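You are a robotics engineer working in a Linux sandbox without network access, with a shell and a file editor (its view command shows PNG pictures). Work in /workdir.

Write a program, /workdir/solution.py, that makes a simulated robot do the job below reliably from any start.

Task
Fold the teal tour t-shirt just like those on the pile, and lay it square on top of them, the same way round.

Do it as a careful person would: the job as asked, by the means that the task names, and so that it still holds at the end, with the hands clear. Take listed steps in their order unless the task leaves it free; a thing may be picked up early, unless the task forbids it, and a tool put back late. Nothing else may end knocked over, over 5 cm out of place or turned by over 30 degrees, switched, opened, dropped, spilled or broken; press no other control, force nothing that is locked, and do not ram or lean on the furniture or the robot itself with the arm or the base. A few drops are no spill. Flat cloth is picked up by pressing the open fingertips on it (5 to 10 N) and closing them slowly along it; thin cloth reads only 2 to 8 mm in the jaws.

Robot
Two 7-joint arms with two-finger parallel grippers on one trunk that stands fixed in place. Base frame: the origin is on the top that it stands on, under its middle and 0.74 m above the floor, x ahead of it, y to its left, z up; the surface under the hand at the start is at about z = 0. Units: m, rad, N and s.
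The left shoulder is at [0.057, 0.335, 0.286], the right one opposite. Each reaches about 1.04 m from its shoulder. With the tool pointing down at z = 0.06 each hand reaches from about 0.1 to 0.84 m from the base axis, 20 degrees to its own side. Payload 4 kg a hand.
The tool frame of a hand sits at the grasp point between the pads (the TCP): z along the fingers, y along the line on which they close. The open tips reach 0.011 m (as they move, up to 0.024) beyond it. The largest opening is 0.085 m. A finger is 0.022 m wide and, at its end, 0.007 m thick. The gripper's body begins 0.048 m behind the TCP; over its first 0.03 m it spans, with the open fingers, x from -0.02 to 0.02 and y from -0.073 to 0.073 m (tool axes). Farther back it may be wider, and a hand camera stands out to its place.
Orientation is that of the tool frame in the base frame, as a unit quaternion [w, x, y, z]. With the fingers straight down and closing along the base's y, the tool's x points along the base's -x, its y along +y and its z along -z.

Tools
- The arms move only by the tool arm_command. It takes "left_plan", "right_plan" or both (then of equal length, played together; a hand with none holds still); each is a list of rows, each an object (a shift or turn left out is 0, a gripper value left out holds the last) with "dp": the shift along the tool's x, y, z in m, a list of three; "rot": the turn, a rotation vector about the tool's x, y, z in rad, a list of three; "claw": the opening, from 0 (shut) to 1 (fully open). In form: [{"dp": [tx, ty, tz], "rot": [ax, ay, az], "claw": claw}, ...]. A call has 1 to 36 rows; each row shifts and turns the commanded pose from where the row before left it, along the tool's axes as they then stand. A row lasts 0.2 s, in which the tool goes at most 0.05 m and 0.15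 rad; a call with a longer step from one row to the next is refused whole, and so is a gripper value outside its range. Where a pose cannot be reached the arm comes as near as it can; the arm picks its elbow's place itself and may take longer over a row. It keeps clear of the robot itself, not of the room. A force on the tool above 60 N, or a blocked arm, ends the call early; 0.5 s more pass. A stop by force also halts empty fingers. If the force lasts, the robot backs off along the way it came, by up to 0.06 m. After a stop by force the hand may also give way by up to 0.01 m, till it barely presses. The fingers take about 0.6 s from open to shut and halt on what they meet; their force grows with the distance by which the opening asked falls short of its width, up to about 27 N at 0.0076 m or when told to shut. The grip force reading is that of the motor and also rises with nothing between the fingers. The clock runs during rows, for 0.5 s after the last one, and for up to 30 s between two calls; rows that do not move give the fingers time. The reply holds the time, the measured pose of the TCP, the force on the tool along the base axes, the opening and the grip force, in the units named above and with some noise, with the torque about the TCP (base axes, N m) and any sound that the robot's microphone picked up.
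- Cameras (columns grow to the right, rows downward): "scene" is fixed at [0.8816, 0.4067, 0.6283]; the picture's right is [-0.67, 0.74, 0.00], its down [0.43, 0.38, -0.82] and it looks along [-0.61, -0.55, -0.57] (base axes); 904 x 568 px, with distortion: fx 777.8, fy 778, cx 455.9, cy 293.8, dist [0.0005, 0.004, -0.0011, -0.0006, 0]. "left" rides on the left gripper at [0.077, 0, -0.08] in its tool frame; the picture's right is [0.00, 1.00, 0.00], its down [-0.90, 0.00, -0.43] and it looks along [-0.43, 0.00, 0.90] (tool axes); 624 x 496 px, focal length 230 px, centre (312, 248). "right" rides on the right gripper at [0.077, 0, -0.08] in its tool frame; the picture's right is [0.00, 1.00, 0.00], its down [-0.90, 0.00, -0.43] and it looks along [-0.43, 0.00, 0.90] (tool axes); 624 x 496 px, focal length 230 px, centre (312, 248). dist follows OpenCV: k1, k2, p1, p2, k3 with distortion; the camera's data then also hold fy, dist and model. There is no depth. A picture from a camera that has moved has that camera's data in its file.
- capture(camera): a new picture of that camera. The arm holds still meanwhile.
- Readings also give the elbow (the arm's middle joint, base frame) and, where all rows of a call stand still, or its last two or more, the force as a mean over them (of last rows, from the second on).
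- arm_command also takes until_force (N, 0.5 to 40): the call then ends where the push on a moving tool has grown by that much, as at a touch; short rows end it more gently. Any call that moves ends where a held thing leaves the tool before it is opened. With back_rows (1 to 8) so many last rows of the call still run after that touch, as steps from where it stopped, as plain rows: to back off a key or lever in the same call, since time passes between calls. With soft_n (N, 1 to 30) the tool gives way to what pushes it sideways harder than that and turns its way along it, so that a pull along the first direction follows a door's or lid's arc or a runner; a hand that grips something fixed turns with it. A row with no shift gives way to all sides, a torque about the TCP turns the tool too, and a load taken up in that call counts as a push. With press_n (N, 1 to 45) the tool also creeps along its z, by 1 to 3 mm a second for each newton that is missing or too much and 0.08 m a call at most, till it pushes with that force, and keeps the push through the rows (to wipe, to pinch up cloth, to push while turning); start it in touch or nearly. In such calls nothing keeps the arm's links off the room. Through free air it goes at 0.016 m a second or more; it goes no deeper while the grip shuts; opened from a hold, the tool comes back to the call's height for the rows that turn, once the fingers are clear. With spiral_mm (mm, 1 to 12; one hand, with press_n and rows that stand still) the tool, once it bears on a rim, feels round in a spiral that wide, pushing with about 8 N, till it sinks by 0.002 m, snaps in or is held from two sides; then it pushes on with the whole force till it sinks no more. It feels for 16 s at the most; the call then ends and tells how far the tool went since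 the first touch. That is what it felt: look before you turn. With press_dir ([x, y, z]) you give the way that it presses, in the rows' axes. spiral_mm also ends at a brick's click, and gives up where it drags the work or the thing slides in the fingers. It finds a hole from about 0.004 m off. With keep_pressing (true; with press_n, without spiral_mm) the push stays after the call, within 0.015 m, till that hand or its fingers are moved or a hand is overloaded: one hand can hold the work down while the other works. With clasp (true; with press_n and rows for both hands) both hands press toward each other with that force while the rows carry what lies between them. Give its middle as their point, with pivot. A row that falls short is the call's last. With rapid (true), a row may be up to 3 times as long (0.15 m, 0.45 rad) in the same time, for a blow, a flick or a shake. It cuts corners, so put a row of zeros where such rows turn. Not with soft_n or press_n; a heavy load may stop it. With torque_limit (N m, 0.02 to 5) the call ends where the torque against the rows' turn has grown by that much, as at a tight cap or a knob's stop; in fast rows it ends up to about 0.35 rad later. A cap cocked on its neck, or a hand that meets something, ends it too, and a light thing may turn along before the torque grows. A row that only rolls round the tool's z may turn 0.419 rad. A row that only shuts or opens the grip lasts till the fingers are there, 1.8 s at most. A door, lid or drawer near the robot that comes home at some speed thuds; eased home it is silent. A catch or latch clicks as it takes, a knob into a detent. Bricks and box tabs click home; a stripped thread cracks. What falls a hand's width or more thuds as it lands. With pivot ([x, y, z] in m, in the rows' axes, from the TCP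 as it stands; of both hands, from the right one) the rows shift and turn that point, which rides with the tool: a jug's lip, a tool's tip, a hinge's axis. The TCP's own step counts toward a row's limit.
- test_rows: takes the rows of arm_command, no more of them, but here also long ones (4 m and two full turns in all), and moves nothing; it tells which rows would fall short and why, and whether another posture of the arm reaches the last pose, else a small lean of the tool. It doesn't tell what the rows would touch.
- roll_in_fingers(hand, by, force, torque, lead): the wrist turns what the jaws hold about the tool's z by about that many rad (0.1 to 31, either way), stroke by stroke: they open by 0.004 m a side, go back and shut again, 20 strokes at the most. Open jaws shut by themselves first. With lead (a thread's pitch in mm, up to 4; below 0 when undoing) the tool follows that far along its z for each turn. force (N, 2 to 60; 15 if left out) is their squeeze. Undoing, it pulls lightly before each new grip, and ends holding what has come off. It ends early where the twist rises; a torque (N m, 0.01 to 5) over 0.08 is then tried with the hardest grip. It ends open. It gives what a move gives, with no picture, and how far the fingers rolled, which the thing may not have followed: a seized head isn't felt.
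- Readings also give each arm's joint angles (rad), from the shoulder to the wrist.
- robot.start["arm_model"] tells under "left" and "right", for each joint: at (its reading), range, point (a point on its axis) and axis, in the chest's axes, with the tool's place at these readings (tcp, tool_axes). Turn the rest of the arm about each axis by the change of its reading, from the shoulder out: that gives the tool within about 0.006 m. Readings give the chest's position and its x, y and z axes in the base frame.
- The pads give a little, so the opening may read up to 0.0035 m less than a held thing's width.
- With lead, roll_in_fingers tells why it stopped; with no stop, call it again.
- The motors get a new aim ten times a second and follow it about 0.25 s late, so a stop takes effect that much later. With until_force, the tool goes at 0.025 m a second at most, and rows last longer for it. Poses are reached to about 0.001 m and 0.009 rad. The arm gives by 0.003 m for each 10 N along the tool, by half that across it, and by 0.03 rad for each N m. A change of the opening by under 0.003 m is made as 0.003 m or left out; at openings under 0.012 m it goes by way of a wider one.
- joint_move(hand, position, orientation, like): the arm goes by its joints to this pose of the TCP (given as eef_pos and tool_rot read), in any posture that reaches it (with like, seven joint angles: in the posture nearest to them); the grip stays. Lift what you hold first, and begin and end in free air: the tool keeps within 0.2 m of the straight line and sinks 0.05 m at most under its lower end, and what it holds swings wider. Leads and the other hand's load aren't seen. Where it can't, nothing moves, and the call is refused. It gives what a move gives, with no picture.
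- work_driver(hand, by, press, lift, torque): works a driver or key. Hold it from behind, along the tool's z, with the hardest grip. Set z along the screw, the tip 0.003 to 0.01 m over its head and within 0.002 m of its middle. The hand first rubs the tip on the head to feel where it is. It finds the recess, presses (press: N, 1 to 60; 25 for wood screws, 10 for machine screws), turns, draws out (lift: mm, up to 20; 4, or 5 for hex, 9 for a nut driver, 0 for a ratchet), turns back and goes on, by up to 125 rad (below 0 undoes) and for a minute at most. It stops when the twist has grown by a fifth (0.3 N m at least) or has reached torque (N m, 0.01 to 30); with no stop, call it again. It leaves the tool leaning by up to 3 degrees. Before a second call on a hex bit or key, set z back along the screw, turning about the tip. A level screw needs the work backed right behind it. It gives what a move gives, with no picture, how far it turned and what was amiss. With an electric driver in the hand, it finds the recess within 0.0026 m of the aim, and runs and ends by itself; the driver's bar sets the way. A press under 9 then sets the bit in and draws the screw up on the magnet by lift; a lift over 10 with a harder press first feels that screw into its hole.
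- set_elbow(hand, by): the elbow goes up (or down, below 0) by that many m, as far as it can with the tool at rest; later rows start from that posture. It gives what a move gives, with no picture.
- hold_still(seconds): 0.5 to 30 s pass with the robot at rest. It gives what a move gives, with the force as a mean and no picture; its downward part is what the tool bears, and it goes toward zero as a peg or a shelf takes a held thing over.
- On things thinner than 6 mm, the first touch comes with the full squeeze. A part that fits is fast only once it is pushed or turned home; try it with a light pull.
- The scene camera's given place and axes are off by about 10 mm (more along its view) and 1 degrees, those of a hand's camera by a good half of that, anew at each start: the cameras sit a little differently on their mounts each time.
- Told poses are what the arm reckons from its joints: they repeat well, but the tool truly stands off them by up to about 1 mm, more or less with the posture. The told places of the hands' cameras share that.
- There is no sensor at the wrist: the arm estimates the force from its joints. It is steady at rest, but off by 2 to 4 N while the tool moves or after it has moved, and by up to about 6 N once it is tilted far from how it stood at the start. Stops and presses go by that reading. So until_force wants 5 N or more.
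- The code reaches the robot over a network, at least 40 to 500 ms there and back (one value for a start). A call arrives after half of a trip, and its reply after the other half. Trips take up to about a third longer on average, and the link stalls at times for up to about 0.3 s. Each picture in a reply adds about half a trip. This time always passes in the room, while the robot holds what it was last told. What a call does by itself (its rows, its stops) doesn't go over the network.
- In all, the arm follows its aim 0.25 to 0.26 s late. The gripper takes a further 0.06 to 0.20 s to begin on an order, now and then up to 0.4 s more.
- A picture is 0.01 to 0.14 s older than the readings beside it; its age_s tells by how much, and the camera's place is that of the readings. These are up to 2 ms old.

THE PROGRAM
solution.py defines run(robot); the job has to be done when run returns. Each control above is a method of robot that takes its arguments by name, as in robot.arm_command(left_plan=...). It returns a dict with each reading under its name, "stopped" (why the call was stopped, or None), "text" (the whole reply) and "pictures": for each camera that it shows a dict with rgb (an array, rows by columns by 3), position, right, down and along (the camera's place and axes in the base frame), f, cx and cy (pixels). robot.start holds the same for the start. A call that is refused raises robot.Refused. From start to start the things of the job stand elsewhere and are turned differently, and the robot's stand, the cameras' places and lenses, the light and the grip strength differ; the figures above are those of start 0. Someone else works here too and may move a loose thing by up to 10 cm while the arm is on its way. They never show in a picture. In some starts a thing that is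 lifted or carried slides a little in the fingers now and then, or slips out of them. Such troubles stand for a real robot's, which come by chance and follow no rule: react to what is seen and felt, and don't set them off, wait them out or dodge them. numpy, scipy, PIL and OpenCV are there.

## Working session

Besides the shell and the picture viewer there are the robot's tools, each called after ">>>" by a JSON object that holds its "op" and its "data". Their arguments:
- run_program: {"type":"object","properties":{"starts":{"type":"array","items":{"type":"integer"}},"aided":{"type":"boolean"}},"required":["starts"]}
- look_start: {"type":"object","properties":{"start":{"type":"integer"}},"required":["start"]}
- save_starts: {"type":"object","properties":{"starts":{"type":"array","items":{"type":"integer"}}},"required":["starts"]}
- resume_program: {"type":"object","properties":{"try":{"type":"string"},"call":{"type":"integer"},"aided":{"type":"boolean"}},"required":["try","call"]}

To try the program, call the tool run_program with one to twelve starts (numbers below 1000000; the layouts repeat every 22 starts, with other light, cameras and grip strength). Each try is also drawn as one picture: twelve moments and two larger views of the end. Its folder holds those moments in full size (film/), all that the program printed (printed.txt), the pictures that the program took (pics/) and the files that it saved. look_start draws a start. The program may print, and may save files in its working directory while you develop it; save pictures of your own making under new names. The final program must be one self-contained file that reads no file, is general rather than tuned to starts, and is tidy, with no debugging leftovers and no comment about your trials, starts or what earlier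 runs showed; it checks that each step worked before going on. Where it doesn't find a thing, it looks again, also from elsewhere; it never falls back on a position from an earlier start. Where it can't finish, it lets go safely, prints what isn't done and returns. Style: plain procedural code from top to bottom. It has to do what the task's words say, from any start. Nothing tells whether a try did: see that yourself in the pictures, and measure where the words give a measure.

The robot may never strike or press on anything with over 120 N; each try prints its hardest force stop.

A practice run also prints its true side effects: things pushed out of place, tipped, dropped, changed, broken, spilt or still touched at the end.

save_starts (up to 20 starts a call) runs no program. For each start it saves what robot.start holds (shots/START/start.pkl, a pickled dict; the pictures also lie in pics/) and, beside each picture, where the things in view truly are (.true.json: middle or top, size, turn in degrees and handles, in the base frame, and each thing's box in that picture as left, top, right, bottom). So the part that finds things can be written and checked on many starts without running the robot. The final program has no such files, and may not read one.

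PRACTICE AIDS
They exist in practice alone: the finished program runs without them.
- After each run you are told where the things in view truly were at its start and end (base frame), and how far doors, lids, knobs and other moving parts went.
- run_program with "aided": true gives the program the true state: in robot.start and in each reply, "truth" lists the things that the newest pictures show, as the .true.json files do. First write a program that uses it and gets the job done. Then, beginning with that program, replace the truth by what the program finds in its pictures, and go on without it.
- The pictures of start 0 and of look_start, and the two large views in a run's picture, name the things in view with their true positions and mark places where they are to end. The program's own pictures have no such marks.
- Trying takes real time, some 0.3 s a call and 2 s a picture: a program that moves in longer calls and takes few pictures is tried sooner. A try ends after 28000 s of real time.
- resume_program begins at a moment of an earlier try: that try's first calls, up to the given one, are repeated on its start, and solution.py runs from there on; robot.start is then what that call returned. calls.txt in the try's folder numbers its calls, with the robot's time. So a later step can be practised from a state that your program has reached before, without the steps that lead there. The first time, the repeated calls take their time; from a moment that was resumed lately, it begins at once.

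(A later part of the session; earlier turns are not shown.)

```bash
cd /workdir; cat dev/mockrun.py; cat dev/sheet.py; cat dev/tops.py; cat dev/fit.py; ls runs/007_start219 runs/007_start87; python3 -c "
import pickle,numpy as np
W=pickle.load(open('dev/world.pkl','rb'))
for k,w in W.items(): print(k,np.degrees(np.arctan2(w['N'][0,1],w['N'][0,0])).round(1),w['d'].round(2),w['pile']['centre'],w['pile']['yaw'],w['heap']['centre'],w['heap']['neck'])
"
```

```text
import sys,os; sys.path[:0]=['/workdir','/workdir/dev']
os.makedirs('/tmp/m',exist_ok=True); os.chdir('/tmp/m')
import kin, solution as s, numpy as np
def look(name):
    s.path({h:([0.42,-0.08+s.SIDE[h]*0.2,0.55],0,1,0.2) for h in s.HANDS},rapid=True,tag='look'); print('  look',name,'t=%.0f'%m.t)
    T=s.S['T']
    if name=='heap': s.S['pts']=np.array([[0.6,-0.4]]); return
    if name in('first','far','h') and abs(last[0][1])>0.2 : oc=[[0.42,0.25,0],[0.5,-0.15,0],[0.48,-0.42,0],[0.5,-0.25,0]]
    elif name=='first': oc=[[0.7,-0.03,0],[0.68,-0.17,0],[0.45,-0.2,0],[0.45,0,0]]
    elif name=='diag': oc=[[0.28,0.28,0],[0.5,0,0],[0.28,-0.42,0],[0.72,0.05,0]]
    else: oc=[[0.22,0.14,0],[0.22,-0.28,0],[0.7,-0.38,0],[0.7,0.25,0]]
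    T['own_corners']=oc; s.S['pts']=np.array(oc)[:,:2]; T['centre']=list(np.mean(oc,0))
s.look=look; last=[[0,0]]; ol=s.lay1
def lay1(h,a,b,**k): last[0]=b; ol(h,a,b,**k)
s.lay1=lay1; on=s.note
def note(r,tag=''):
    if m.flag: print('     in',tag,[r[h+'_joint angles'] for h in s.HANDS]); m.flag=False
    return on(r,tag)
s.note=note
for i in sys.argv[1:]:
    m=kin.Mock(int(i)); m.flag=False; m.truth=[m.truth[0]]; m.start['truth']=m.truth; print('=====',i); s.run(m)
import sys,glob,cv2,numpy as np,os
def sheet(files,out,cols=4,w=400,gamma=0.75):
    t=[]
    for f in files:
        im=cv2.imread(f); h=int(w*0.795); k=min(w/im.shape[1],h/im.shape[0]); im=cv2.resize(im,None,fx=k,fy=k,interpolation=cv2.INTER_AREA)
        c=np.zeros((h,w,3),np.uint8); c[:im.shape[0],:im.shape[1]]=(255*(im[:h,:w]/255.)**gamma)
        cv2.putText(c,f.split('/')[1][-8:]+' '+os.path.basename(f)[:-4],(3,14),0,0.5,(0,255,255),1); t.append(c)
    t+=[t[0]*0]*(-len(t)%cols)
    cv2.imwrite(out,np.vstack([np.hstack(t[i:i+cols]) for i in range(0,len(t),cols)]))
if __name__=='__main__':
    fs=[f for a in sys.argv[4:] for f in sorted(glob.glob(a)) if '/000_' not in f]
    sheet(fs,sys.argv[1],int(sys.argv[2]),int(sys.argv[3]))
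import sys,glob,cv2,numpy as np,os,re
ds=sorted(glob.glob(sys.argv[1]),key=lambda d:int(d.split('start')[-1])); k=float(sys.argv[2]); per=int(sys.argv[3]); skip=int(sys.argv[4]) if len(sys.argv)>4 else 1
rows=[]
for d in ds:
    t=[]
    for f in sorted(glob.glob(d+'/top*.png'))[skip:]:
        im=cv2.resize(cv2.imread(f),None,fx=k,fy=k,interpolation=cv2.INTER_AREA); cv2.putText(im,d.split('start')[-1]+' '+os.path.basename(f)[3:-4],(3,14),0,0.5,(0,255,255),1); t.append(im)
    if t: rows.append(t)
n=max(map(len,rows))
for g in range(0,len(rows),per):
    cv2.imwrite('pics/t%d.png'%(g//per),np.vstack([np.hstack(t+[t[0]*0]*(n-len(t))) for t in rows[g:g+per]]))
import numpy as np,pickle,cv2
W=pickle.load(open('dev/world.pkl','rb'))
B=np.array([[0.06,0.33],[0.06,-0.33]])
def free(w,P):
    t=(w['d']-P@w['N'].T).min(-1)
    a=np.radians(w['pile']['yaw']); q=abs((P-w['pile']['centre'][:2]+np.array([0.005,0.003]))@np.array([[np.cos(a),-np.sin(a)],[np.sin(a),np.cos(a)]]))-[0.148,0.19]
    p=np.linalg.norm(np.maximum(q,0),axis=-1)+np.minimum(q.max(-1),0)
    return t,p
def reach(i,P):
    d=P-B[i]; r=np.linalg.norm(d,axis=-1); m=np.minimum(r-0.19,0.92-r)
    for o,c in ((np.zeros(2),0.11),(B[1-i],0.14)):
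        s=np.clip(((o-B[i])*d).sum(-1)/r**2,0,1); m=np.minimum(m,np.linalg.norm(B[i]+s[...,None]*d-o,axis=-1)-c)
    return m
def two(P,Q): return np.maximum(np.minimum(reach(0,P),reach(1,Q))-1*(P[...,1]<Q[...,1]-0.1),np.minimum(reach(0,Q),reach(1,P))-1*(Q[...,1]<P[...,1]-0.1))
half=np.array([[0.077,0],[0.206,0.066],[0.22,0.17],[0.23,0.286],[0.233,0.38],[0.233,0.47],[0.233,0.57],[0.233,0.665],[0.12,0.665],[0,0.665]])
T=np.r_[half,half[::-1]*[-1,1],[[x,y] for x in (-0.12,0,0.12) for y in (0.1,0.25,0.4,0.55)]]
SL=np.array([[0.077,0],[0.206,0.066],[0.361,0.189],[0.268,0.305],[0.23,0.286],[0.233,0.665]]); SL=np.r_[SL,SL[::-1]*[-1,1]]
X,Y,A=[v.ravel() for v in np.meshgrid(np.arange(-0.6,0.7,0.015),np.arange(-0.6,0.6,0.015),np.radians(np.arange(0,360,5)))]
def put(q,k=slice(None)):
    q=np.array(q,float)-[0,0.35]; c,s=np.cos(A[k])[:,None],np.sin(A[k])[:,None]
    return np.stack([X[k,None]+c*q[:,0]-s*q[:,1],Y[k,None]+s*q[:,0]+c*q[:,1]],-1)
ok=np.ones(len(X),bool)
for o in (B[0],B[1],np.zeros(2)):
    dx,dy=o[0]-X,o[1]-Y; u=np.cos(A)*dx+np.sin(A)*dy; v=-np.sin(A)*dx+np.cos(A)*dy+0.35
    ok&=(abs(u)>0.233+0.05)|(v>0.665+0.05)|(v<np.maximum(abs(u)-0.077,0)*0.5-0.05)
k=np.where(ok)[0]
m=np.ones(len(k))
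for s in (1,-1):
    P=put([[s*0.215,0.65],[s*0.245,0.24],[s*0.07,0.65],[s*0.04,0.24]],k); m=np.minimum(m,np.minimum(two(P[:,0],P[:,1]),two(P[:,2],P[:,3])))
P=put([[0.13,0.65],[-0.13,0.65],[0.13,0.06],[-0.13,0.06]],k); m=np.minimum(m,np.maximum(two(P[:,0],P[:,1]),two(P[:,2],P[:,3])))
k=k[m>0]; tiles=[]
for i,w in W.items():
    im=np.zeros((330,330,3),np.uint8); px=lambda P:np.int32(np.stack([(1.0-P[...,1])/0.0066,(1.2-P[...,0])/0.0066],-1))
    gx,gy=np.meshgrid(1.2-np.arange(330)*0.0066,1.0-np.arange(330)*0.0066,indexing='ij'); t,p=free(w,np.stack([gx,gy],-1)); im[t>0]=(90,150,190); im[p<0]=(90,80,30)
    for o in (B[0],B[1],np.zeros(2)): cv2.circle(im,tuple(map(int,px(o))),7,(255,255,255),-1)
    out=[]
    for kk,col in ((k[X[k]>0],(0,0,255)),(k[X[k]<0],(255,0,0))):
        t,p=free(w,put(T,kk)); sc=np.minimum(t,p).min(1); j=kk[sc.argmax()]; out.append('%.3f (%.2f %.2f %d)'%(sc.max(),X[j],Y[j],np.degrees(A[j])))
        cv2.polylines(im,[px(put(SL,[j])[0])],True,col,1)
    print(i,*out); cv2.putText(im,'%d %s %s'%(i,out[0][:6],out[1][:6]),(3,16),0,0.6,(0,255,255),1); tiles.append(im)
tiles+=[im*0]*2; cv2.imwrite('pics/s.png',np.vstack([np.hstack(tiles[i:i+6]) for i in range(0,24,6)]))
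runs/007_start219:
calls.txt
film
film.png
log.txt
pics
printed.txt
solution.py
top01_heap.png
top02_first.png
top03_h.png
top04_hem.png
top05_hem.png

runs/007_start87:
calls.txt
film
film.png
log.txt
pics
printed.txt
solution.py
top01_heap.png
top02_first.png
top03_far.png
top04_diag.png
top05_side.png
0 45.0 [0.59 0.4  0.45 0.91] [0.694, -0.292, 0.049] 118.0 [0.553, -0.042, 0.041] [0.637, 0.07, 0.009]
1 45.0 [0.59 0.4  0.45 0.91] [0.681, -0.306, 0.049] 126.0 [0.488, 0.022, 0.041] [0.597, 0.11, 0.009]
2 45.0 [0.45 0.56 0.6  0.76] [0.523, -0.244, 0.049] 123.0 [0.279, -0.005, 0.041] [0.338, 0.123, 0.009]
3 0.0 [0.64 0.86 0.39 0.45] [0.357, -0.24, 0.049] 95.0 [0.47, 0.103, 0.041] [0.61, 0.087, 0.009]
4 45.0 [0.64 0.35 0.39 0.95] [0.787, -0.262, 0.049] 144.0 [0.571, 0.041, 0.041] [0.688, 0.119, 0.009]
5 45.0 [0.34 0.35 0.7  0.95] [0.613, -0.423, 0.049] 143.0 [0.402, -0.264, 0.041] [0.513, -0.179, 0.009]
6 0.0 [0.69 0.8  0.34 0.5 ] [0.453, -0.36, 0.049] 91.0 [0.442, -0.002, 0.041] [0.582, -0.004, 0.009]
7 45.0 [0.54 0.35 0.49 0.95] [0.687, -0.375, 0.049] 118.0 [0.511, -0.109, 0.041] [0.594, 0.005, 0.009]
8 45.0 [0.45 0.56 0.59 0.75] [0.576, -0.244, 0.049] 144.0 [0.291, 0.044, 0.041] [0.418, 0.103, 0.009]
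9 0.0 [0.64 0.86 0.39 0.45] [0.371, -0.255, 0.049] 85.0 [0.387, 0.092, 0.041] [0.526, 0.112, 0.009]
10 45.0 [0.59 0.49 0.45 0.81] [0.616, -0.246, 0.049] 131.0 [0.474, 0.032, 0.041] [0.55, 0.15, 0.009]
11 45.0 [0.69 0.7  0.34 0.6 ] [0.622, 0.027, 0.049] 122.0 [0.366, 0.321, 0.041] [0.459, 0.427, 0.009]
12 0.0 [0.69 0.8  0.35 0.5 ] [0.437, -0.31, 0.049] 84.0 [0.425, 0.015, 0.041] [0.554, -0.041, 0.009]
13 45.0 [0.49 0.51 0.54 0.81] [0.66, -0.256, 0.049] 136.0 [0.347, 0.022, 0.041] [0.448, 0.119, 0.009]
14 45.0 [0.39 0.6  0.64 0.7 ] [0.482, -0.259, 0.049] 133.0 [0.288, -0.004, 0.041] [0.418, 0.047, 0.009]
15 45.0 [0.34 0.25 0.69 1.05] [0.638, -0.58, 0.049] 143.0 [0.519, -0.311, 0.041] [0.62, -0.214, 0.009]
16 45.0 [0.54 0.46 0.49 0.86] [0.627, -0.29, 0.049] 139.0 [0.495, 0.059, 0.041] [0.596, 0.156, 0.009]
17 45.0 [0.45 0.35 0.59 0.95] [0.679, -0.409, 0.049] 131.0 [0.5, -0.163, 0.041] [0.614, -0.082, 0.009]
18 45.0 [0.59 0.4  0.45 0.91] [0.722, -0.285, 0.049] 149.0 [0.504, -0.046, 0.041] [0.608, 0.048, 0.009]
19 0.0 [0.69 0.8  0.34 0.5 ] [0.481, -0.296, 0.049] 97.0 [0.474, 0.072, 0.041] [0.613, 0.093, 0.009]
20 45.0 [0.45 0.25 0.59 1.05] [0.781, -0.448, 0.049] 129.0 [0.522, -0.247, 0.041] [0.597, -0.128, 0.009]
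21 0.0 [0.79 0.4  0.24 0.9 ] [0.536, -0.707, 0.049] 94.0 [0.622, -0.396, 0.041] [0.762, -0.399, 0.009]
```

View /workdir/start0/pics/000_scene.png

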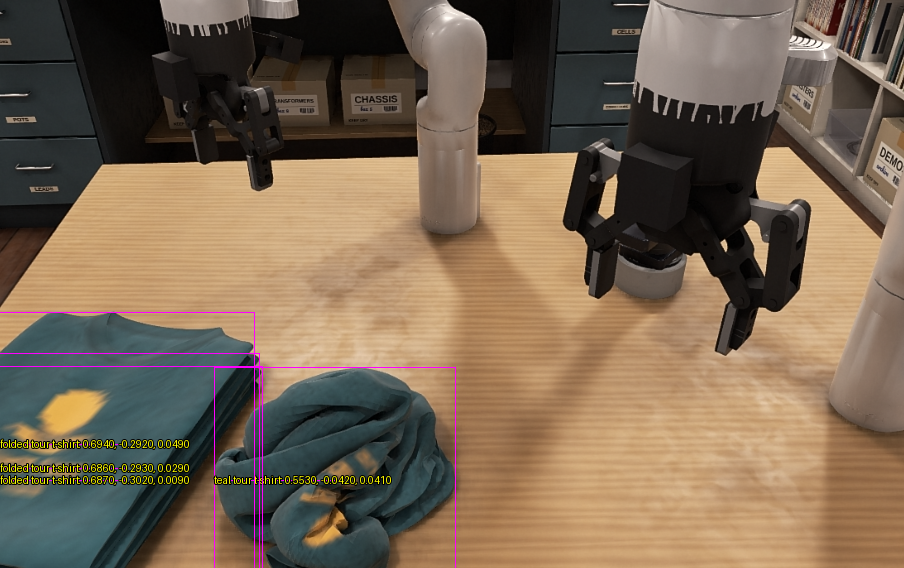

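```bash
cd /workdir; python3 dev/tops.py 'runs/007_*' 0.7 6; ls pics; cat runs/007_start219/log.txt | cut -c1-230 | head -120
```

```text
heap.png
ortho0.png
ortho1.png
s.png
s2.png
sheet0.png
sheet1.png
sheet2.png
sheet3.png
t0.png
t1.png
start wall 0 t 0.0  | l [0.455, -0.064, 0.382] F[0, 0, 0] g0.0853 | r [0.424, -0.62, 0.31] F[0, 0, 0] g0.0853
     Q [0.81, 0.64, 0.07, 0.71, -0.04, 1.79, 2.38] [-0.43, 0.39, 0.37, 1.39, -0.14, 1.4, -2.34]
     T [[0.484, -0.358, 0.002], [0.621, -0.378, 0.001], [0.539, -0.476, 0.003], [0.549, -0.32, 0.001]] [0.762, -0.399, 0.009] 0.13 0.141
variant 9
turn/8 wall 5 t 3.8  | l [0.42, 0.12, 0.55] F[0, -1, -2] g0.0853 | r [0.42, -0.279, 0.55] F[0, -1, 0] g0.0853
     Q [0.96, 0.21, 0.66, 0.88, -0.18, 1.9, -0.4] [-0.19, 0.07, -0.37, 1.02, 0.04, 1.86, -0.17]
     T [[0.484, -0.358, 0.002], [0.621, -0.378, 0.001], [0.539, -0.476, 0.003], [0.549, -0.32, 0.001]] [0.762, -0.399, 0.009] 0.13 0.141
look/1 wall 6 t 4.6  | l [0.421, 0.121, 0.55] F[0, -2, -2] g0.0853 | r [0.42, -0.28, 0.55] F[1, -1, 0] g0.0853
     Q [0.96, 0.21, 0.66, 0.88, -0.18, 1.9, -0.4] [-0.19, 0.07, -0.37, 1.02, 0.04, 1.86, -0.16]
     T [[0.484, -0.358, 0.002], [0.621, -0.378, 0.001], [0.539, -0.476, 0.003], [0.549, -0.32, 0.001]] [0.762, -0.399, 0.009] 0.13 0.141
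over/6 wall 27 t 7.8  | l [0.4, 0.55, 0.452] F[-1, -2, -1] g0.0853 | r [0.747, -0.399, 0.033] F[0, 1, 2] g0.0504
     Q [0.09, 0.3, 1.03, 1.15, -0.27, 1.82, 0.85] [-0.17, 1.19, -0.24, 0.73, 0.24, 1.22, -0.01]
     T [[0.484, -0.358, 0.002], [0.621, -0.378, 0.001], [0.539, -0.476, 0.003], [0.549, -0.32, 0.001]] [0.762, -0.401, 0.007] 0.13 0.141
pinch1/6 wall 259 t 15.1  | l [0.4, 0.55, 0.452] F[-1, -2, -1] g0.0853 | r [0.748, -0.4, 0.029] F[1, 0, 5] g0.0072
     Q [0.09, 0.3, 1.02, 1.15, -0.27, 1.82, 0.85] [-0.17, 1.19, -0.23, 0.73, 0.23, 1.21, -0.02]
     T [[0.484, -0.358, 0.002], [0.622, -0.378, 0.001], [0.539, -0.476, 0.003], [0.549, -0.32, 0.001]] [0.751, -0.399, 0.007] 0.13 0.14
lay1/30 wall 499 t 21.9  | l [0.4, 0.55, 0.452] F[-1, -2, -1] g0.0853 | r [0.177, -0.102, 0.045] F[1, 0, 2] g0.0061
     Q [0.09, 0.3, 1.02, 1.15, -0.27, 1.82, 0.85] [0.88, 0.51, -0.27, 2.38, 0.37, 0.37, -1.49]
     T [[0.635, -0.163, 0.002], [0.637, -0.022, 0.012], [0.375, -0.106, 0.001], [0.343, -0.069, 0.001]] [0.178, -0.104, 0.024] 0.24 0.068
open/5 wall 557 t 23.5  | l [0.4, 0.55, 0.452] F[-1, -3, 0] g0.0853 | r [0.178, -0.102, 0.145] F[0, -1, 0] g0.0468
     Q [0.09, 0.3, 1.02, 1.15, -0.27, 1.82, 0.85] [0.66, 0.24, -0.51, 2.25, 0.16, 0.76, -1.3]
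     T [[0.635, -0.163, 0.002], [0.637, -0.022, 0.012], [0.375, -0.106, 0.001], [0.343, -0.069, 0.001]] [0.172, -0.086, 0.043] 0.26 0.064
look/4 wall 573 t 26.7  | l [0.423, 0.121, 0.55] F[-1, 1, -1] g0.0853 | r [0.423, -0.279, 0.548] F[-1, 0, -1] g0.0850
     Q [0.98, 0.21, 0.7, 0.88, -0.19, 1.9, -0.39] [0.13, 0.07, -0.01, 1.02, 0.0, 1.86, -0.13]
     T [[0.635, -0.163, 0.002], [0.637, -0.022, 0.012], [0.375, -0.106, 0.001], [0.343, -0.069, 0.001]] [0.172, -0.086, 0.043] 0.26 0.064
over/6 wall 604 t 30.4  | l [0.399, 0.55, 0.452] F[0, 0, -2] g0.0853 | r [0.622, -0.04, 0.033] F[0, 0, 0] g0.0446
     Q [0.1, 0.31, 1.03, 1.15, -0.27, 1.82, 0.84] [0.39, 1.05, -0.19, 1.05, 0.19, 1.06, 0.38]
     T [[0.635, -0.163, 0.002], [0.634, -0.023, 0.01], [0.375, -0.106, 0.001], [0.343, -0.069, 0.001]] [0.172, -0.086, 0.043] 0.26 0.064
pinch1/6 wall 744 t 37.7  | l [0.399, 0.549, 0.451] F[-1, 0, -1] g0.0853 | r [0.625, -0.04, 0.027] F[0, 0, 2] g0.0040
     Q [0.1, 0.3, 1.03, 1.15, -0.27, 1.82, 0.84] [0.39, 1.06, -0.19, 1.05, 0.19, 1.05, 0.39]
     T [[0.635, -0.163, 0.001], [0.636, -0.021, 0.01], [0.375, -0.106, 0.001], [0.343, -0.069, 0.001]] [0.172, -0.085, 0.043] 0.26 0.064
lay1/33 wall 945 t 45.8  | l [0.399, 0.549, 0.451] F[-1, 0, 0] g0.0853 | r [0.422, 0.24, 0.046] F[-1, 0, 0] g0.0040
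     Q [0.1, 0.3, 1.03, 1.15, -0.27, 1.82, 0.84] [0.97, 1.14, -0.11, 0.79, 0.1, 1.22, -0.09]
     T [[0.588, -0.097, 0.004], [0.441, 0.253, 0.02], [0.448, -0.289, 0.064], [0.362, -0.401, 0.001]] [0.456, -0.366, 0.004] 0.31 0.067
open/5 wall 965 t 48.3  | l [0.399, 0.549, 0.452] F[-1, 0, 0] g0.0853 | r [0.42, 0.24, 0.142] F[1, -1, 1] g0.0472
     Q [0.1, 0.3, 1.03, 1.15, -0.27, 1.82, 0.84] [0.98, 1.04, -0.11, 0.68, 0.1, 1.43, -0.08]
     T [[0.588, -0.097, 0.004], [0.44, 0.249, 0.01], [0.448, -0.289, 0.064], [0.362, -0.401, 0.001]] [0.456, -0.366, 0.004] 0.31 0.067
look/5 wall 968 t 51.5  | l [0.418, 0.122, 0.55] F[-3, -2, -2] g0.0853 | r [0.424, -0.28, 0.548] F[0, 0, 1] g0.0853
     Q [1.0, 0.2, 0.71, 0.89, -0.18, 1.9, -0.38] [0.33, 0.06, 0.24, 1.03, -0.03, 1.86, -0.1]
     T [[0.588, -0.097, 0.004], [0.44, 0.249, 0.01], [0.448, -0.289, 0.064], [0.362, -0.401, 0.001]] [0.456, -0.366, 0.004] 0.31 0.067
over/6 wall 989 t 55.1  | l [0.431, 0.226, 0.034] F[-1, 0, -1] g0.0454 | r [0.567, -0.106, 0.034] F[0, -1, 0] g0.0454
     Q [0.67, 0.69, 0.57, 2.08, -0.69, 0.57, -0.79] [0.48, 0.87, 0.11, 1.44, -0.11, 0.83, -0.1]
     T [[0.588, -0.097, 0.004], [0.439, 0.25, 0.01], [0.448, -0.289, 0.064], [0.362, -0.401, 0.001]] [0.456, -0.366, 0.004] 0.31 0.067
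pinch1/6 wall 1095 t 62.6  | l [0.432, 0.228, 0.025] F[0, -1, -3] g0.0040 | r [0.567, -0.101, 0.026] F[0, 1, 2] g0.0040
     Q [0.66, 0.71, 0.56, 2.07, -0.7, 0.56, -0.78] [0.48, 0.89, 0.1, 1.44, -0.11, 0.83, -0.1]
     T [[0.591, -0.095, 0.009], [0.44, 0.252, 0.015], [0.448, -0.289, 0.064], [0.362, -0.401, 0.001]] [0.456, -0.366, 0.004] 0.31 0.067
lift2/8 wall 1171 t 65.9  | l [0.598, 0.108, 0.75] F[-2, 0, -4] g0.0036 | r [0.6, -0.249, 0.747] F[-1, -1, 0] g0.0040
     Q [0.83, 0.14, 0.61, 0.78, -0.2, 1.16, -1.1] [0.35, 0.1, 0.27, 0.76, -0.07, 1.27, -0.27]
     T [[0.628, -0.252, 0.758], [0.618, 0.126, 0.754], [0.568, 0.082, 0.214], [0.594, -0.289, 0.185]] [0.629, -0.039, 0.083] 0.12 0.758
stretch/6 wall 1220 t 68.9 stopped in row 4 (left hand): the force on the tool changed by as much as was asked; the commanded pose now lies on the row's line, as far along as the tool got | l [0.599, 0.153, 0.749] F[-1, -4, -2] g0
     Q [0.73, 0.1, 0.62, 0.83, -0.29, 1.16, -0.99] [0.21, 0.1, 0.31, 0.76, -0.24, 1.29, -0.13]
     T [[0.628, -0.299, 0.76], [0.619, 0.17, 0.753], [0.657, 0.15, 0.213], [0.651, -0.293, 0.186]] [0.622, -0.042, 0.092] 0.09 0.76
     WIDTH 0.437
lay2/14 wall 1288 t 72.8  | l [0.219, 0.151, 0.036] F[1, -4, -1] g0.0032 | r [0.221, -0.292, 0.034] F[2, 3, 0] g0.0043
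     Q [1.13, 0.54, 0.38, 2.4, -0.48, 0.4, -1.13] [0.39, 0.62, 0.2, 2.38, -0.17, 0.57, -0.2]
     T [[0.237, -0.297, 0.008], [0.235, 0.17, 0.027], [0.71, 0.127, 0.02], [0.654, -0.317, 0.004]] [0.51, -0.048, 0.002] 0.64 0.042
open/5 wall 1314 t 75.1  | l [0.221, 0.15, 0.136] F[0, -1, -3] g0.0472 | r [0.222, -0.292, 0.134] F[1, -1, 0] g0.0472
     Q [1.34, 0.26, 0.61, 2.29, -0.18, 0.79, -1.4] [0.45, 0.32, 0.26, 2.29, -0.06, 0.97, -0.3]
     T [[0.232, -0.295, 0.024], [0.236, 0.157, 0.028], [0.71, 0.127, 0.019], [0.654, -0.317, 0.004]] [0.51, -0.048, 0.002] 0.65 0.043
look/4 wall 1320 t 77.3  | l [0.418, 0.12, 0.55] F[-2, -1, 0] g0.0850 | r [0.418, -0.279, 0.552] F[-1, 0, -1] g0.0853
     Q [1.07, 0.21, 0.82, 0.89, -0.22, 1.9, -0.37] [0.41, 0.04, 0.3, 1.03, -0.02, 1.86, -0.11]
     T [[0.232, -0.294, 0.024], [0.236, 0.157, 0.028], [0.71, 0.127, 0.019], [0.654, -0.317, 0.004]] [0.51, -0.048, 0.002] 0.65 0.043
over/5 wall 1332 t 80.5  | l [0.245, 0.136, 0.035] F[-2, -2, 3] g0.0454 | r [0.243, -0.268, 0.036] F[0, 0, 0] g0.0454
     Q [1.06, 0.55, 0.33, 2.36, -0.46, 0.38, 0.69] [0.48, 0.6, 0.22, 2.35, -0.21, 0.56, 0.43]
     T [[0.232, -0.294, 0.024], [0.234, 0.149, 0.027], [0.71, 0.127, 0.019], [0.654, -0.317, 0.004]] [0.51, -0.048, 0.002] 0.65 0.043
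pinch1/6 wall 1436 t 87.7  | l [0.246, 0.134, 0.029] F[-2, -4, 8] g0.0061 | r [0.244, -0.27, 0.029] F[-1, 1, 0] g0.0043
     Q [1.03, 0.56, 0.3, 2.36, -0.48, 0.35, 0.7] [0.46, 0.61, 0.2, 2.37, -0.21, 0.52, 0.44]
     T [[0.234, -0.293, 0.024], [0.235, 0.15, 0.022], [0.702, 0.129, 0.021], [0.648, -0.318, 0.003]] [0.509, -0.048, 0.002] 0.64 0.044
lift2/9 wall 1487 t 91.0  | l [0.597, 0.118, 0.747] F[-2, -1, -3] g0.0047 | r [0.6, -0.262, 0.749] F[-1, 0, -2] g0.0040
     Q [0.99, 0.17, 0.9, 0.77, -0.32, 1.21, 0.78] [0.5, 0.11, 0.49, 0.75, -0.13, 1.28, 0.45]
     T [[0.578, -0.263, 0.654], [0.601, 0.129, 0.732], [0.699, 0.093, 0.279], [0.737, -0.272, 0.326]] [0.675, -0.117, 0.189] 0.16 0.762
stretch/6 wall 1525 t 94.2 stopped in row 4 (left hand): the force on the tool changed by as much as was asked; the commanded pose now lies on the row's line, as far along as the tool got | l [0.599, 0.167, 0.749] F[-1, -2, -3] g0
     Q [0.88, 0.12, 0.89, 0.81, -0.4, 1.21, 0.88] [0.34, 0.1, 0.53, 0.75, -0.3, 1.31, 0.6]
     T [[0.582, -0.289, 0.655], [0.608, 0.176, 0.729], [0.586, 0.022, 0.189], [0.701, -0.373, 0.324]] [0.644, -0.253, 0.176] 0.11 0.763
     WIDTH 0.466
lay2/14 wall 1585 t 98.0  | l [0.217, 0.167, 0.036] F[1, -3, -1] g0.0029 | r [0.224, -0.302, 0.033] F[2, 3, 0] g0.0032
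     Q [1.26, 0.59, 0.62, 2.41, -0.66, 0.52, 0.93] [0.44, 0.64, 0.37, 2.39, -0.34, 0.6, 0.74]
     T [[0.123, -0.29, 0.013], [0.206, 0.184, 0.025], [0.734, 0.186, 0.003], [0.672, -0.278, 0.019]] [0.803, -0.161, -0.01] 0.88 0.034
open/5 wall 1598 t 99.8  | l [0.219, 0.166, 0.137] F[-1, -2, -1] g0.0468 | r [0.226, -0.303, 0.132] F[1, -1, -1] g0.0472
     Q [1.54, 0.31, 0.92, 2.3, -0.28, 0.85, 0.59] [0.56, 0.34, 0.5, 2.3, -0.14, 0.96, 0.56]
     T [[0.119, -0.295, 0.007], [0.199, 0.164, 0.008], [0.729, 0.187, 0.002], [0.672, -0.278, 0.019]] [0.805, -0.161, -0.008] 0.89 0.026
look/4 wall 1602 t 102.2  | l [0.421, 0.118, 0.548] F[0, 1, -1] g0.0853 | r [0.419, -0.279, 0.55] F[-1, 0, 0] g0.0853
     Q [1.24, 0.29, 1.2, 0.88, -0.38, 1.94, -0.25] [0.58, 0.05, 0.49, 1.04, -0.03, 1.86, -0.1]
     T [[0.119, -0.295, 0.007], [0.199, 0.164, 0.008], [0.729, 0.187, 0.002], [0.672, -0.278, 0.019]] [0.805, -0.161, -0.008] 0.89 0.026
```

View /workdir/pics/t0.png

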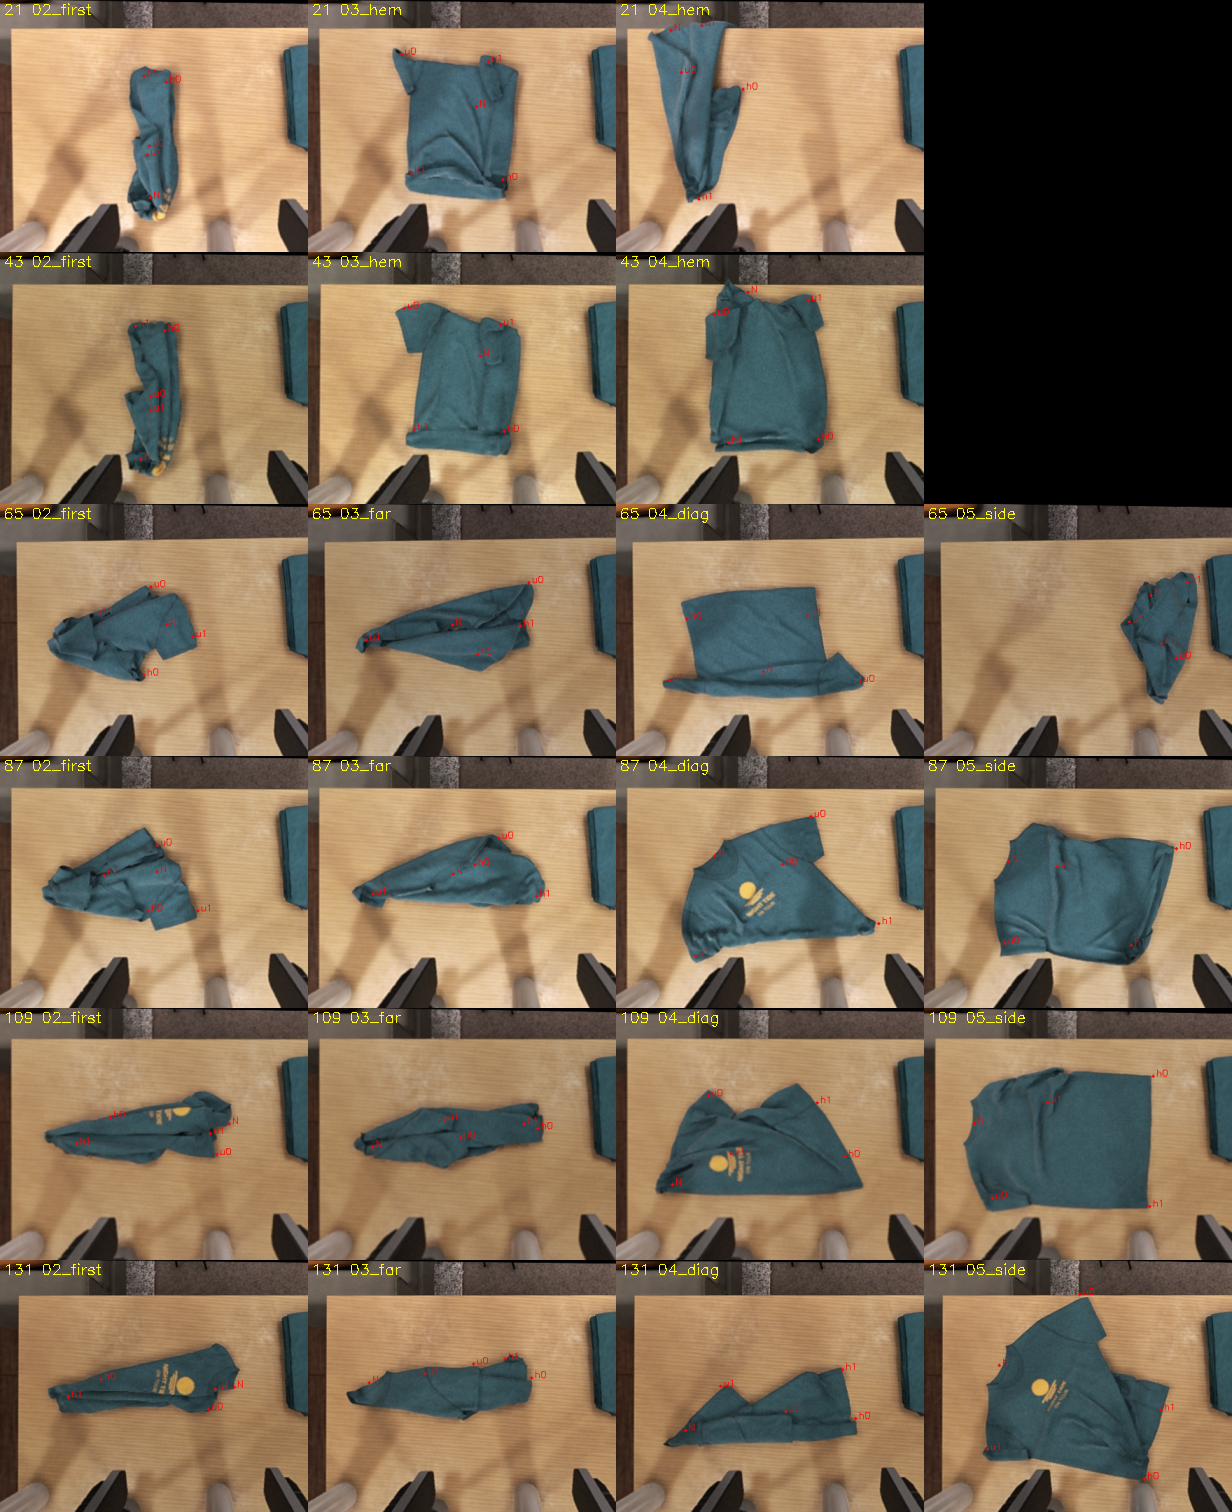

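View /workdir/pics/t1.png

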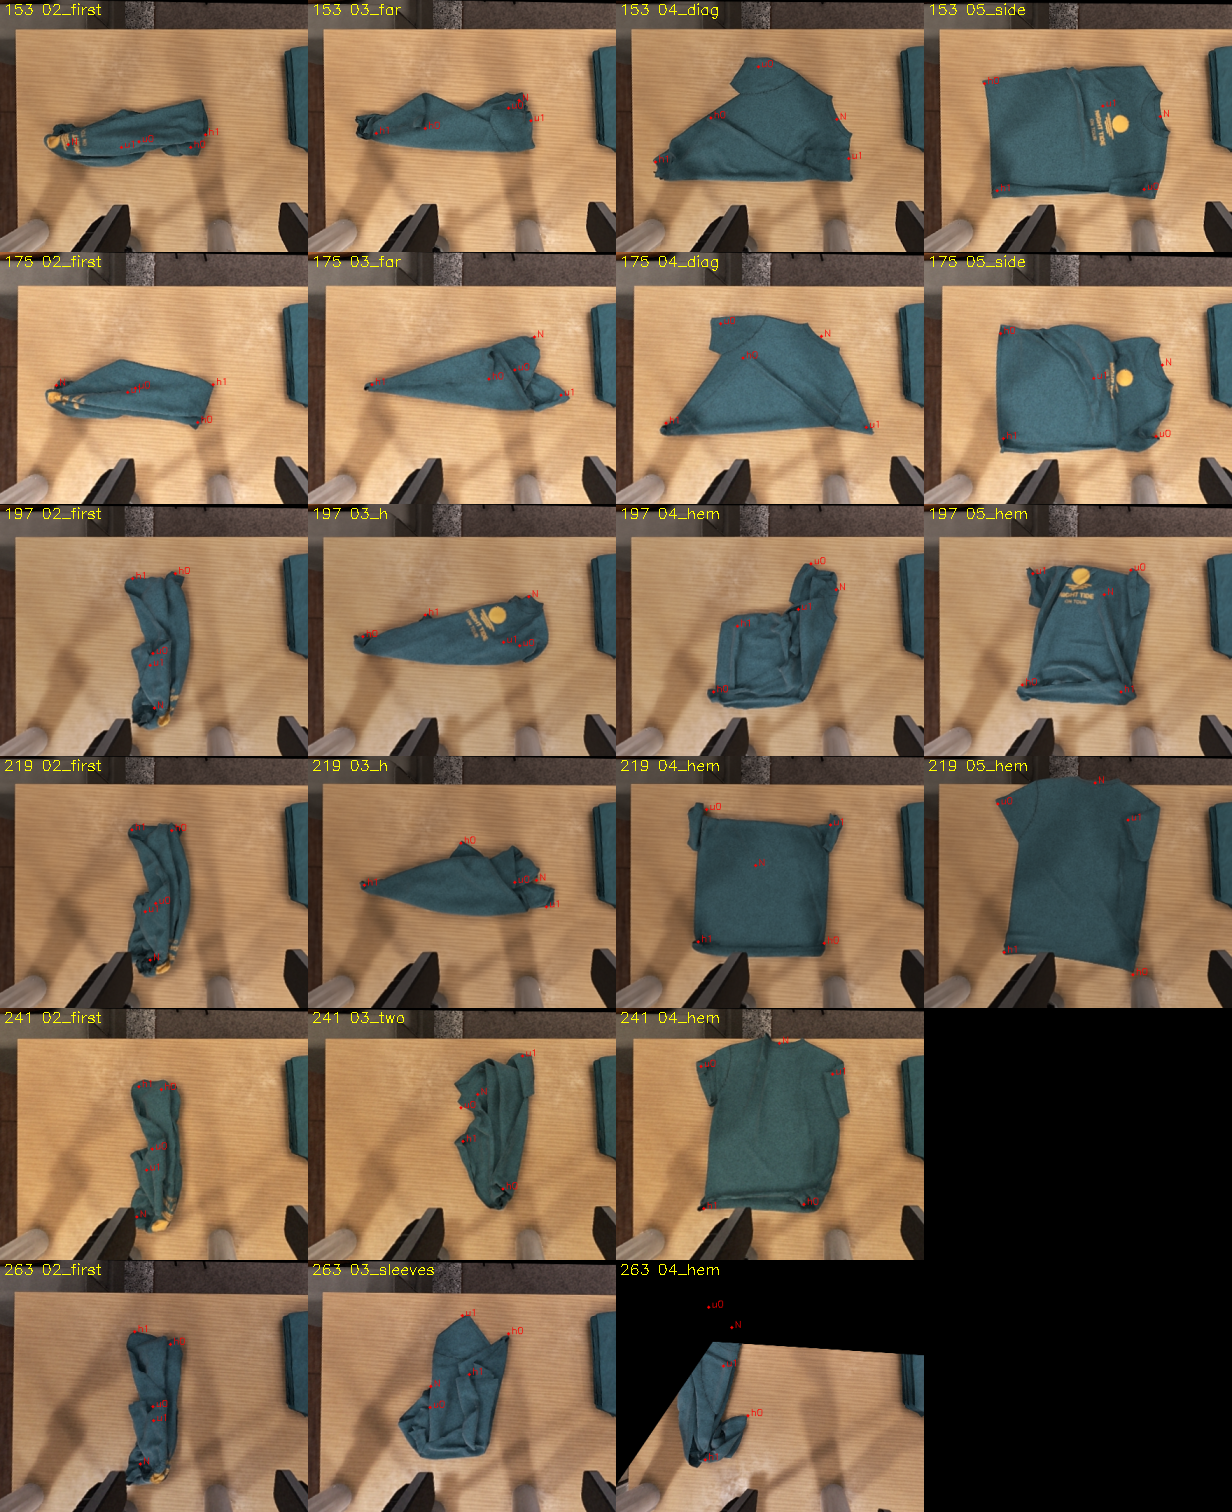

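```bash
cd /workdir; cat > dev/fit2.py <<'E'
import numpy as np,pickle,cv2,sys
W=pickle.load(open('dev/world.pkl','rb'))
B=np.array([[0.06,0.33],[0.06,-0.33]])
def free(w,P):
    t=(w['d']-P@w['N'].T).min(-1)
    a=np.radians(w['pile']['yaw']); q=abs((P-w['pile']['centre'][:2]+np.array([0.005,0.003]))@np.array([[np.cos(a),-np.sin(a)],[np.sin(a),np.cos(a)]]))-[0.148,0.19]
    p=np.linalg.norm(np.maximum(q,0),axis=-1)+np.minimum(q.max(-1),0)
    return t,p
def reach(i,P,far=0.72):
    d=P-B[i]; r=np.linalg.norm(d,axis=-1); m=np.minimum(r-0.2,far-r)
    for o,c in ((np.zeros(2),0.12),(B[1-i],0.15)):
        s=np.clip(((o-B[i])*d).sum(-1)/r**2,0,1); m=np.minimum(m,np.linalg.norm(B[i]+s[...,None]*d-o,axis=-1)-c)
    return m
def seg(o,P,Q):
    d=P-o; s=np.clip(((Q-o)*d).sum(-1)/(d*d).sum(-1),0,1); return np.linalg.norm(o+s[...,None]*d-Q,axis=-1)
def cross(a,b): return a[...,0]*b[...,1]-a[...,1]*b[...,0]
def pairm(P,Q,far=0.72):
    x=(cross(P-B[0],Q-B[0])*cross(P-B[0],B[1]-B[0])<0)&(cross(Q-B[1],P-B[1])*cross(Q-B[1],B[0]-B[1])<0)
    return np.minimum(np.minimum(reach(0,P,far),reach(1,Q,far)),np.minimum(seg(B[0],P,Q),seg(B[1],Q,P))-0.17)-x
def two(P,Q,far=0.72): return np.maximum(pairm(P,Q,far),pairm(Q,P,far))
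X,Y,A=[v.ravel() for v in np.meshgrid(np.arange(0,0.75,0.015),np.arange(-0.6,0.6,0.015),np.radians(np.arange(0,360,5)))]
def put(q,k=slice(None)):
    q=np.array(q,float)-[0,0.35]; c,s=np.cos(A[k])[:,None],np.sin(A[k])[:,None]
    return np.stack([X[k,None]+c*q[:,0]-s*q[:,1],Y[k,None]+s*q[:,0]+c*q[:,1]],-1)
tiles=[]; res={}
for name in('side','strip'):
  for s in (1,-1):
    hi=0.233 if name=='side' else 0.143
    out=np.array([[-0.143,0.034],[-0.077,0],[0.077,0],[min(hi,0.206),0.066 if hi>0.2 else 0.034]]+[[hi,v] for v in np.linspace(0.16,0.665,7)]+[[u,0.665] for u in np.linspace(hi,-0.143,5)[1:]]+[[-0.143,v] for v in np.linspace(0.58,0.1,7)])*[s,1]
    P=put([[s*0.143,0.045],[s*0.143,0.652]]); m=two(P[:,0],P[:,1]); P=put([[s*hi,0.045],[s*hi,0.652]]); m=np.minimum(m,two(P[:,0],P[:,1],0.85))
    P=put([[-s*0.143,0.045],[-s*0.143,0.652]]); m=np.minimum(m,two(P[:,0],P[:,1],0.85))
    if name=='strip': P=put([[0.125,0.372],[-0.125,0.372]]); m=np.minimum(m,pairm(P[:,1],P[:,0]))
    k=np.where(m>0)[0]; O=put(out,k)
    ob=np.min([np.linalg.norm(O-o,axis=-1).min(1) for o in (B[0],B[1],np.zeros(2))],0)-0.06
    for i,w in W.items():
        t,p=free(w,O); sc=np.minimum(np.minimum(t,p).min(1),ob); j=k[sc.argmax()]; res[name,s,i]=(sc.max(),put(out,[j])[0])
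for i,w in W.items():
    im=np.zeros((260,260,3),np.uint8); px=lambda P:np.int32(np.stack([(0.8-P[...,1])/0.0066,(1.2-P[...,0])/0.0066],-1))
    gx,gy=np.meshgrid(1.2-np.arange(260)*0.0066,0.8-np.arange(260)*0.0066,indexing='ij'); t,p=free(w,np.stack([gx,gy],-1)); im[t>0]=(90,150,190); im[p<0]=(90,80,30)
    for o in (B[0],B[1],np.zeros(2)): cv2.circle(im,tuple(map(int,px(o))),7,(255,255,255),-1)
    for name,col in(('side',(0,0,255)),('strip',(255,0,0))):
        b=max((res[name,s,i] for s in(1,-1)),key=lambda r:r[0]); cv2.polylines(im,[px(b[1])],True,col,1)
    print(i,*['%s%+d %.3f'%(n,s,res[n,s,i][0]) for n in('side','strip') for s in(1,-1)]); cv2.putText(im,'%d'%i,(3,16),0,0.6,(0,255,255),1); tiles.append(im)
tiles+=[im*0]*2; cv2.imwrite('pics/s.png',np.vstack([np.hstack(tiles[i:i+6]) for i in range(0,24,6)]))
E
time python3 dev/fit2.py
```

```text
0 side+1 0.084 side-1 0.086 strip+1 0.086 strip-1 0.086
1 side+1 0.086 side-1 0.086 strip+1 0.086 strip-1 0.086
2 side+1 0.085 side-1 0.080 strip+1 0.083 strip-1 0.083
3 side+1 0.107 side-1 0.106 strip+1 0.086 strip-1 0.036
4 side+1 0.086 side-1 0.086 strip+1 0.086 strip-1 0.086
5 side+1 0.096 side-1 0.094 strip+1 0.048 strip-1 0.048
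6 side+1 0.107 side-1 0.105 strip+1 0.098 strip-1 0.098
7 side+1 0.086 side-1 0.085 strip+1 0.086 strip-1 0.086
8 side+1 0.096 side-1 0.093 strip+1 0.084 strip-1 0.084
9 side+1 0.107 side-1 0.106 strip+1 0.086 strip-1 0.045
10 side+1 0.085 side-1 0.085 strip+1 0.086 strip-1 0.086
11 side+1 0.104 side-1 0.102 strip+1 0.050 strip-1 0.050
12 side+1 0.107 side-1 0.105 strip+1 0.086 strip-1 0.065
13 side+1 0.088 side-1 0.104 strip+1 0.086 strip-1 0.086
14 side+1 0.066 side-1 0.064 strip+1 0.054 strip-1 0.054
15 side+1 0.106 side-1 0.105 strip+1 -0.011 strip-1 0.071
16 side+1 0.086 side-1 0.086 strip+1 0.086 strip-1 0.086
17 side+1 0.096 side-1 0.104 strip+1 0.083 strip-1 0.084
18 side+1 0.086 side-1 0.086 strip+1 0.086 strip-1 0.086
19 side+1 0.107 side-1 0.105 strip+1 0.086 strip-1 0.080
20 side+1 0.100 side-1 0.100 strip+1 0.054 strip-1 0.086
21 side+1 0.143 side-1 0.147 strip+1 0.148 strip-1 0.148
real	0m7.218s
user	0m7.105s
sys	0m0.180s
```

View /workdir/pics/s.png

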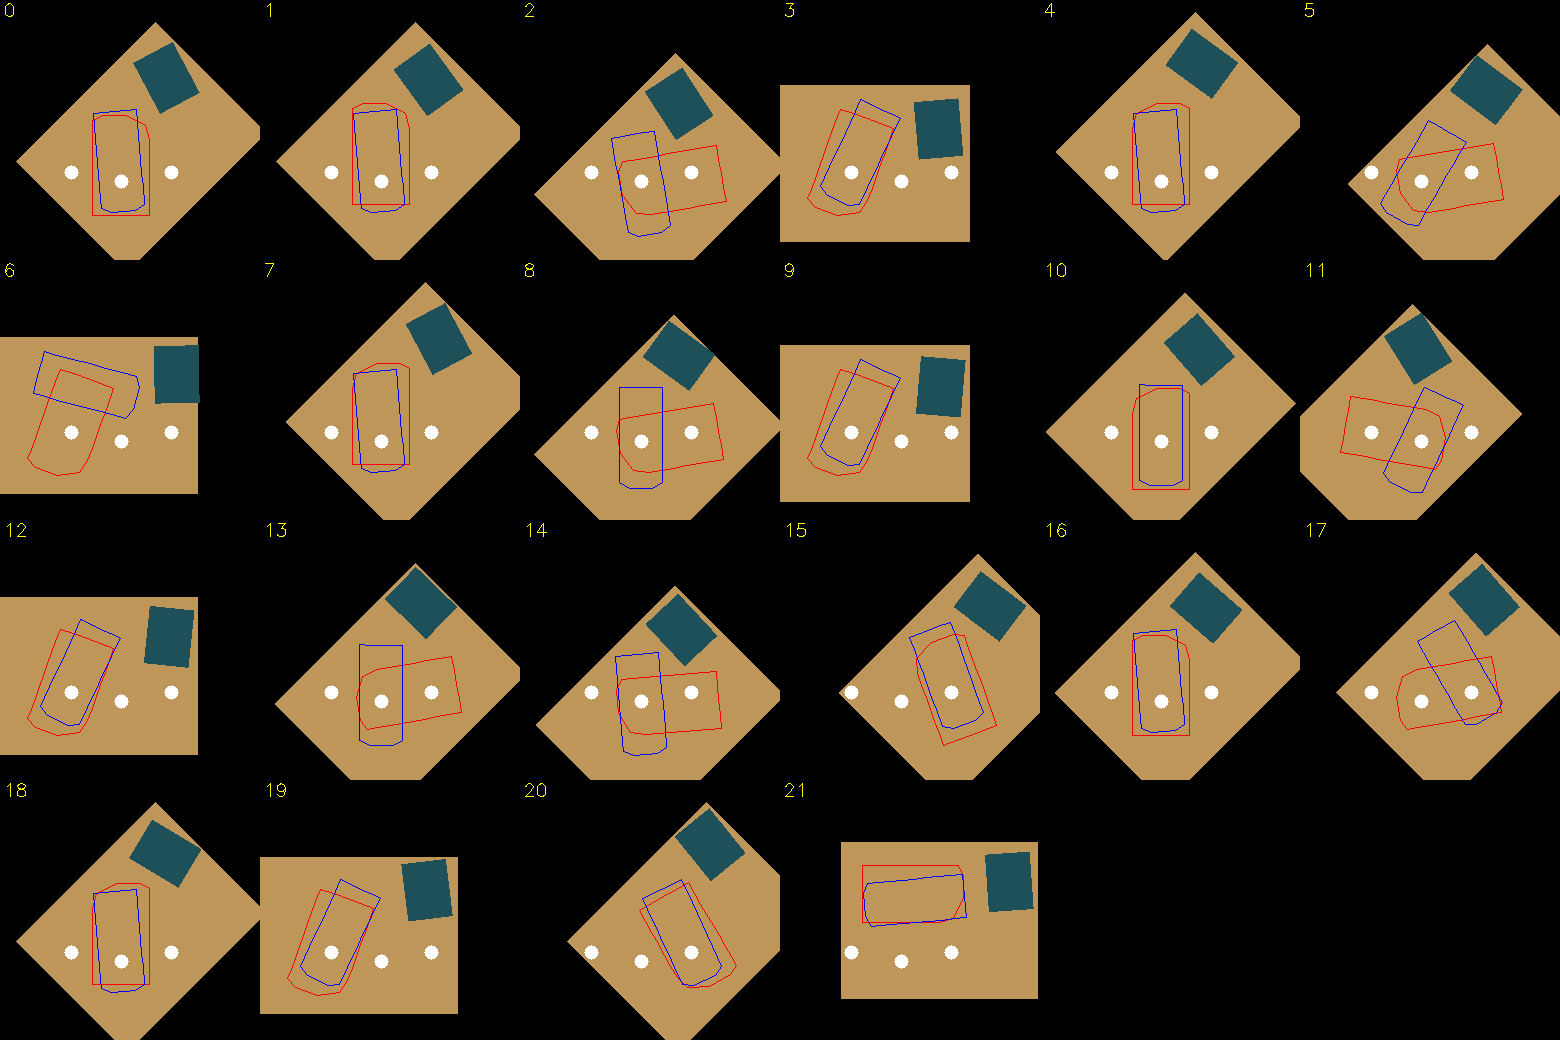

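```bash
cd /workdir; python3 - <<'E'
s=open('dev/fit2.py').read()
s=s.replace("ob=np.min([np.linalg.norm(O-o,axis=-1).min(1) for o in (B[0],B[1],np.zeros(2))],0)-0.06","I=np.concatenate([O,put([[s*u,v] for u in(-0.07,0,0.07,0.14) for v in np.arange(0.07,0.62,0.07)],k)],1); ob=np.min([np.linalg.norm(I-o,axis=-1).min(1) for o in (B[0],B[1],np.zeros(2))],0)-0.055")
open('dev/fit2.py','w').write(s)
E
time python3 dev/fit2.py
```

```text
0 side+1 0.006 side-1 0.004 strip+1 0.023 strip-1 0.023
1 side+1 0.020 side-1 0.004 strip+1 0.023 strip-1 0.023
2 side+1 -0.007 side-1 -0.008 strip+1 -0.010 strip-1 -0.010
3 side+1 0.077 side-1 0.078 strip+1 -0.004 strip-1 -0.004
4 side+1 0.062 side-1 0.040 strip+1 0.068 strip-1 0.071
5 side+1 0.001 side-1 -0.000 strip+1 -0.010 strip-1 -0.010
6 side+1 0.100 side-1 0.100 strip+1 0.098 strip-1 0.098
7 side+1 0.001 side-1 0.006 strip+1 0.006 strip-1 0.006
8 side+1 -0.007 side-1 -0.007 strip+1 -0.010 strip-1 -0.010
9 side+1 0.077 side-1 0.078 strip+1 0.006 strip-1 0.006
10 side+1 -0.006 side-1 0.004 strip+1 0.023 strip-1 0.023
11 side+1 0.003 side-1 0.000 strip+1 -0.003 strip-1 -0.008
12 side+1 0.100 side-1 0.100 strip+1 0.053 strip-1 0.053
13 side+1 0.001 side-1 -0.003 strip+1 -0.010 strip-1 -0.010
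14 side+1 -0.008 side-1 -0.008 strip+1 -0.016 strip-1 -0.016
15 side+1 0.019 side-1 0.018 strip+1 -0.018 strip-1 -0.018
16 side+1 -0.001 side-1 -0.005 strip+1 -0.009 strip-1 -0.010
17 side+1 0.004 side-1 0.014 strip+1 0.036 strip-1 0.036
18 side+1 0.023 side-1 0.017 strip+1 0.027 strip-1 0.028
19 side+1 0.100 side-1 0.100 strip+1 0.067 strip-1 0.067
20 side+1 0.042 side-1 0.045 strip+1 0.050 strip-1 0.050
21 side+1 0.147 side-1 0.147 strip+1 0.149 strip-1 0.149
real	0m7.333s
user	0m7.226s
sys	0m0.208s
```

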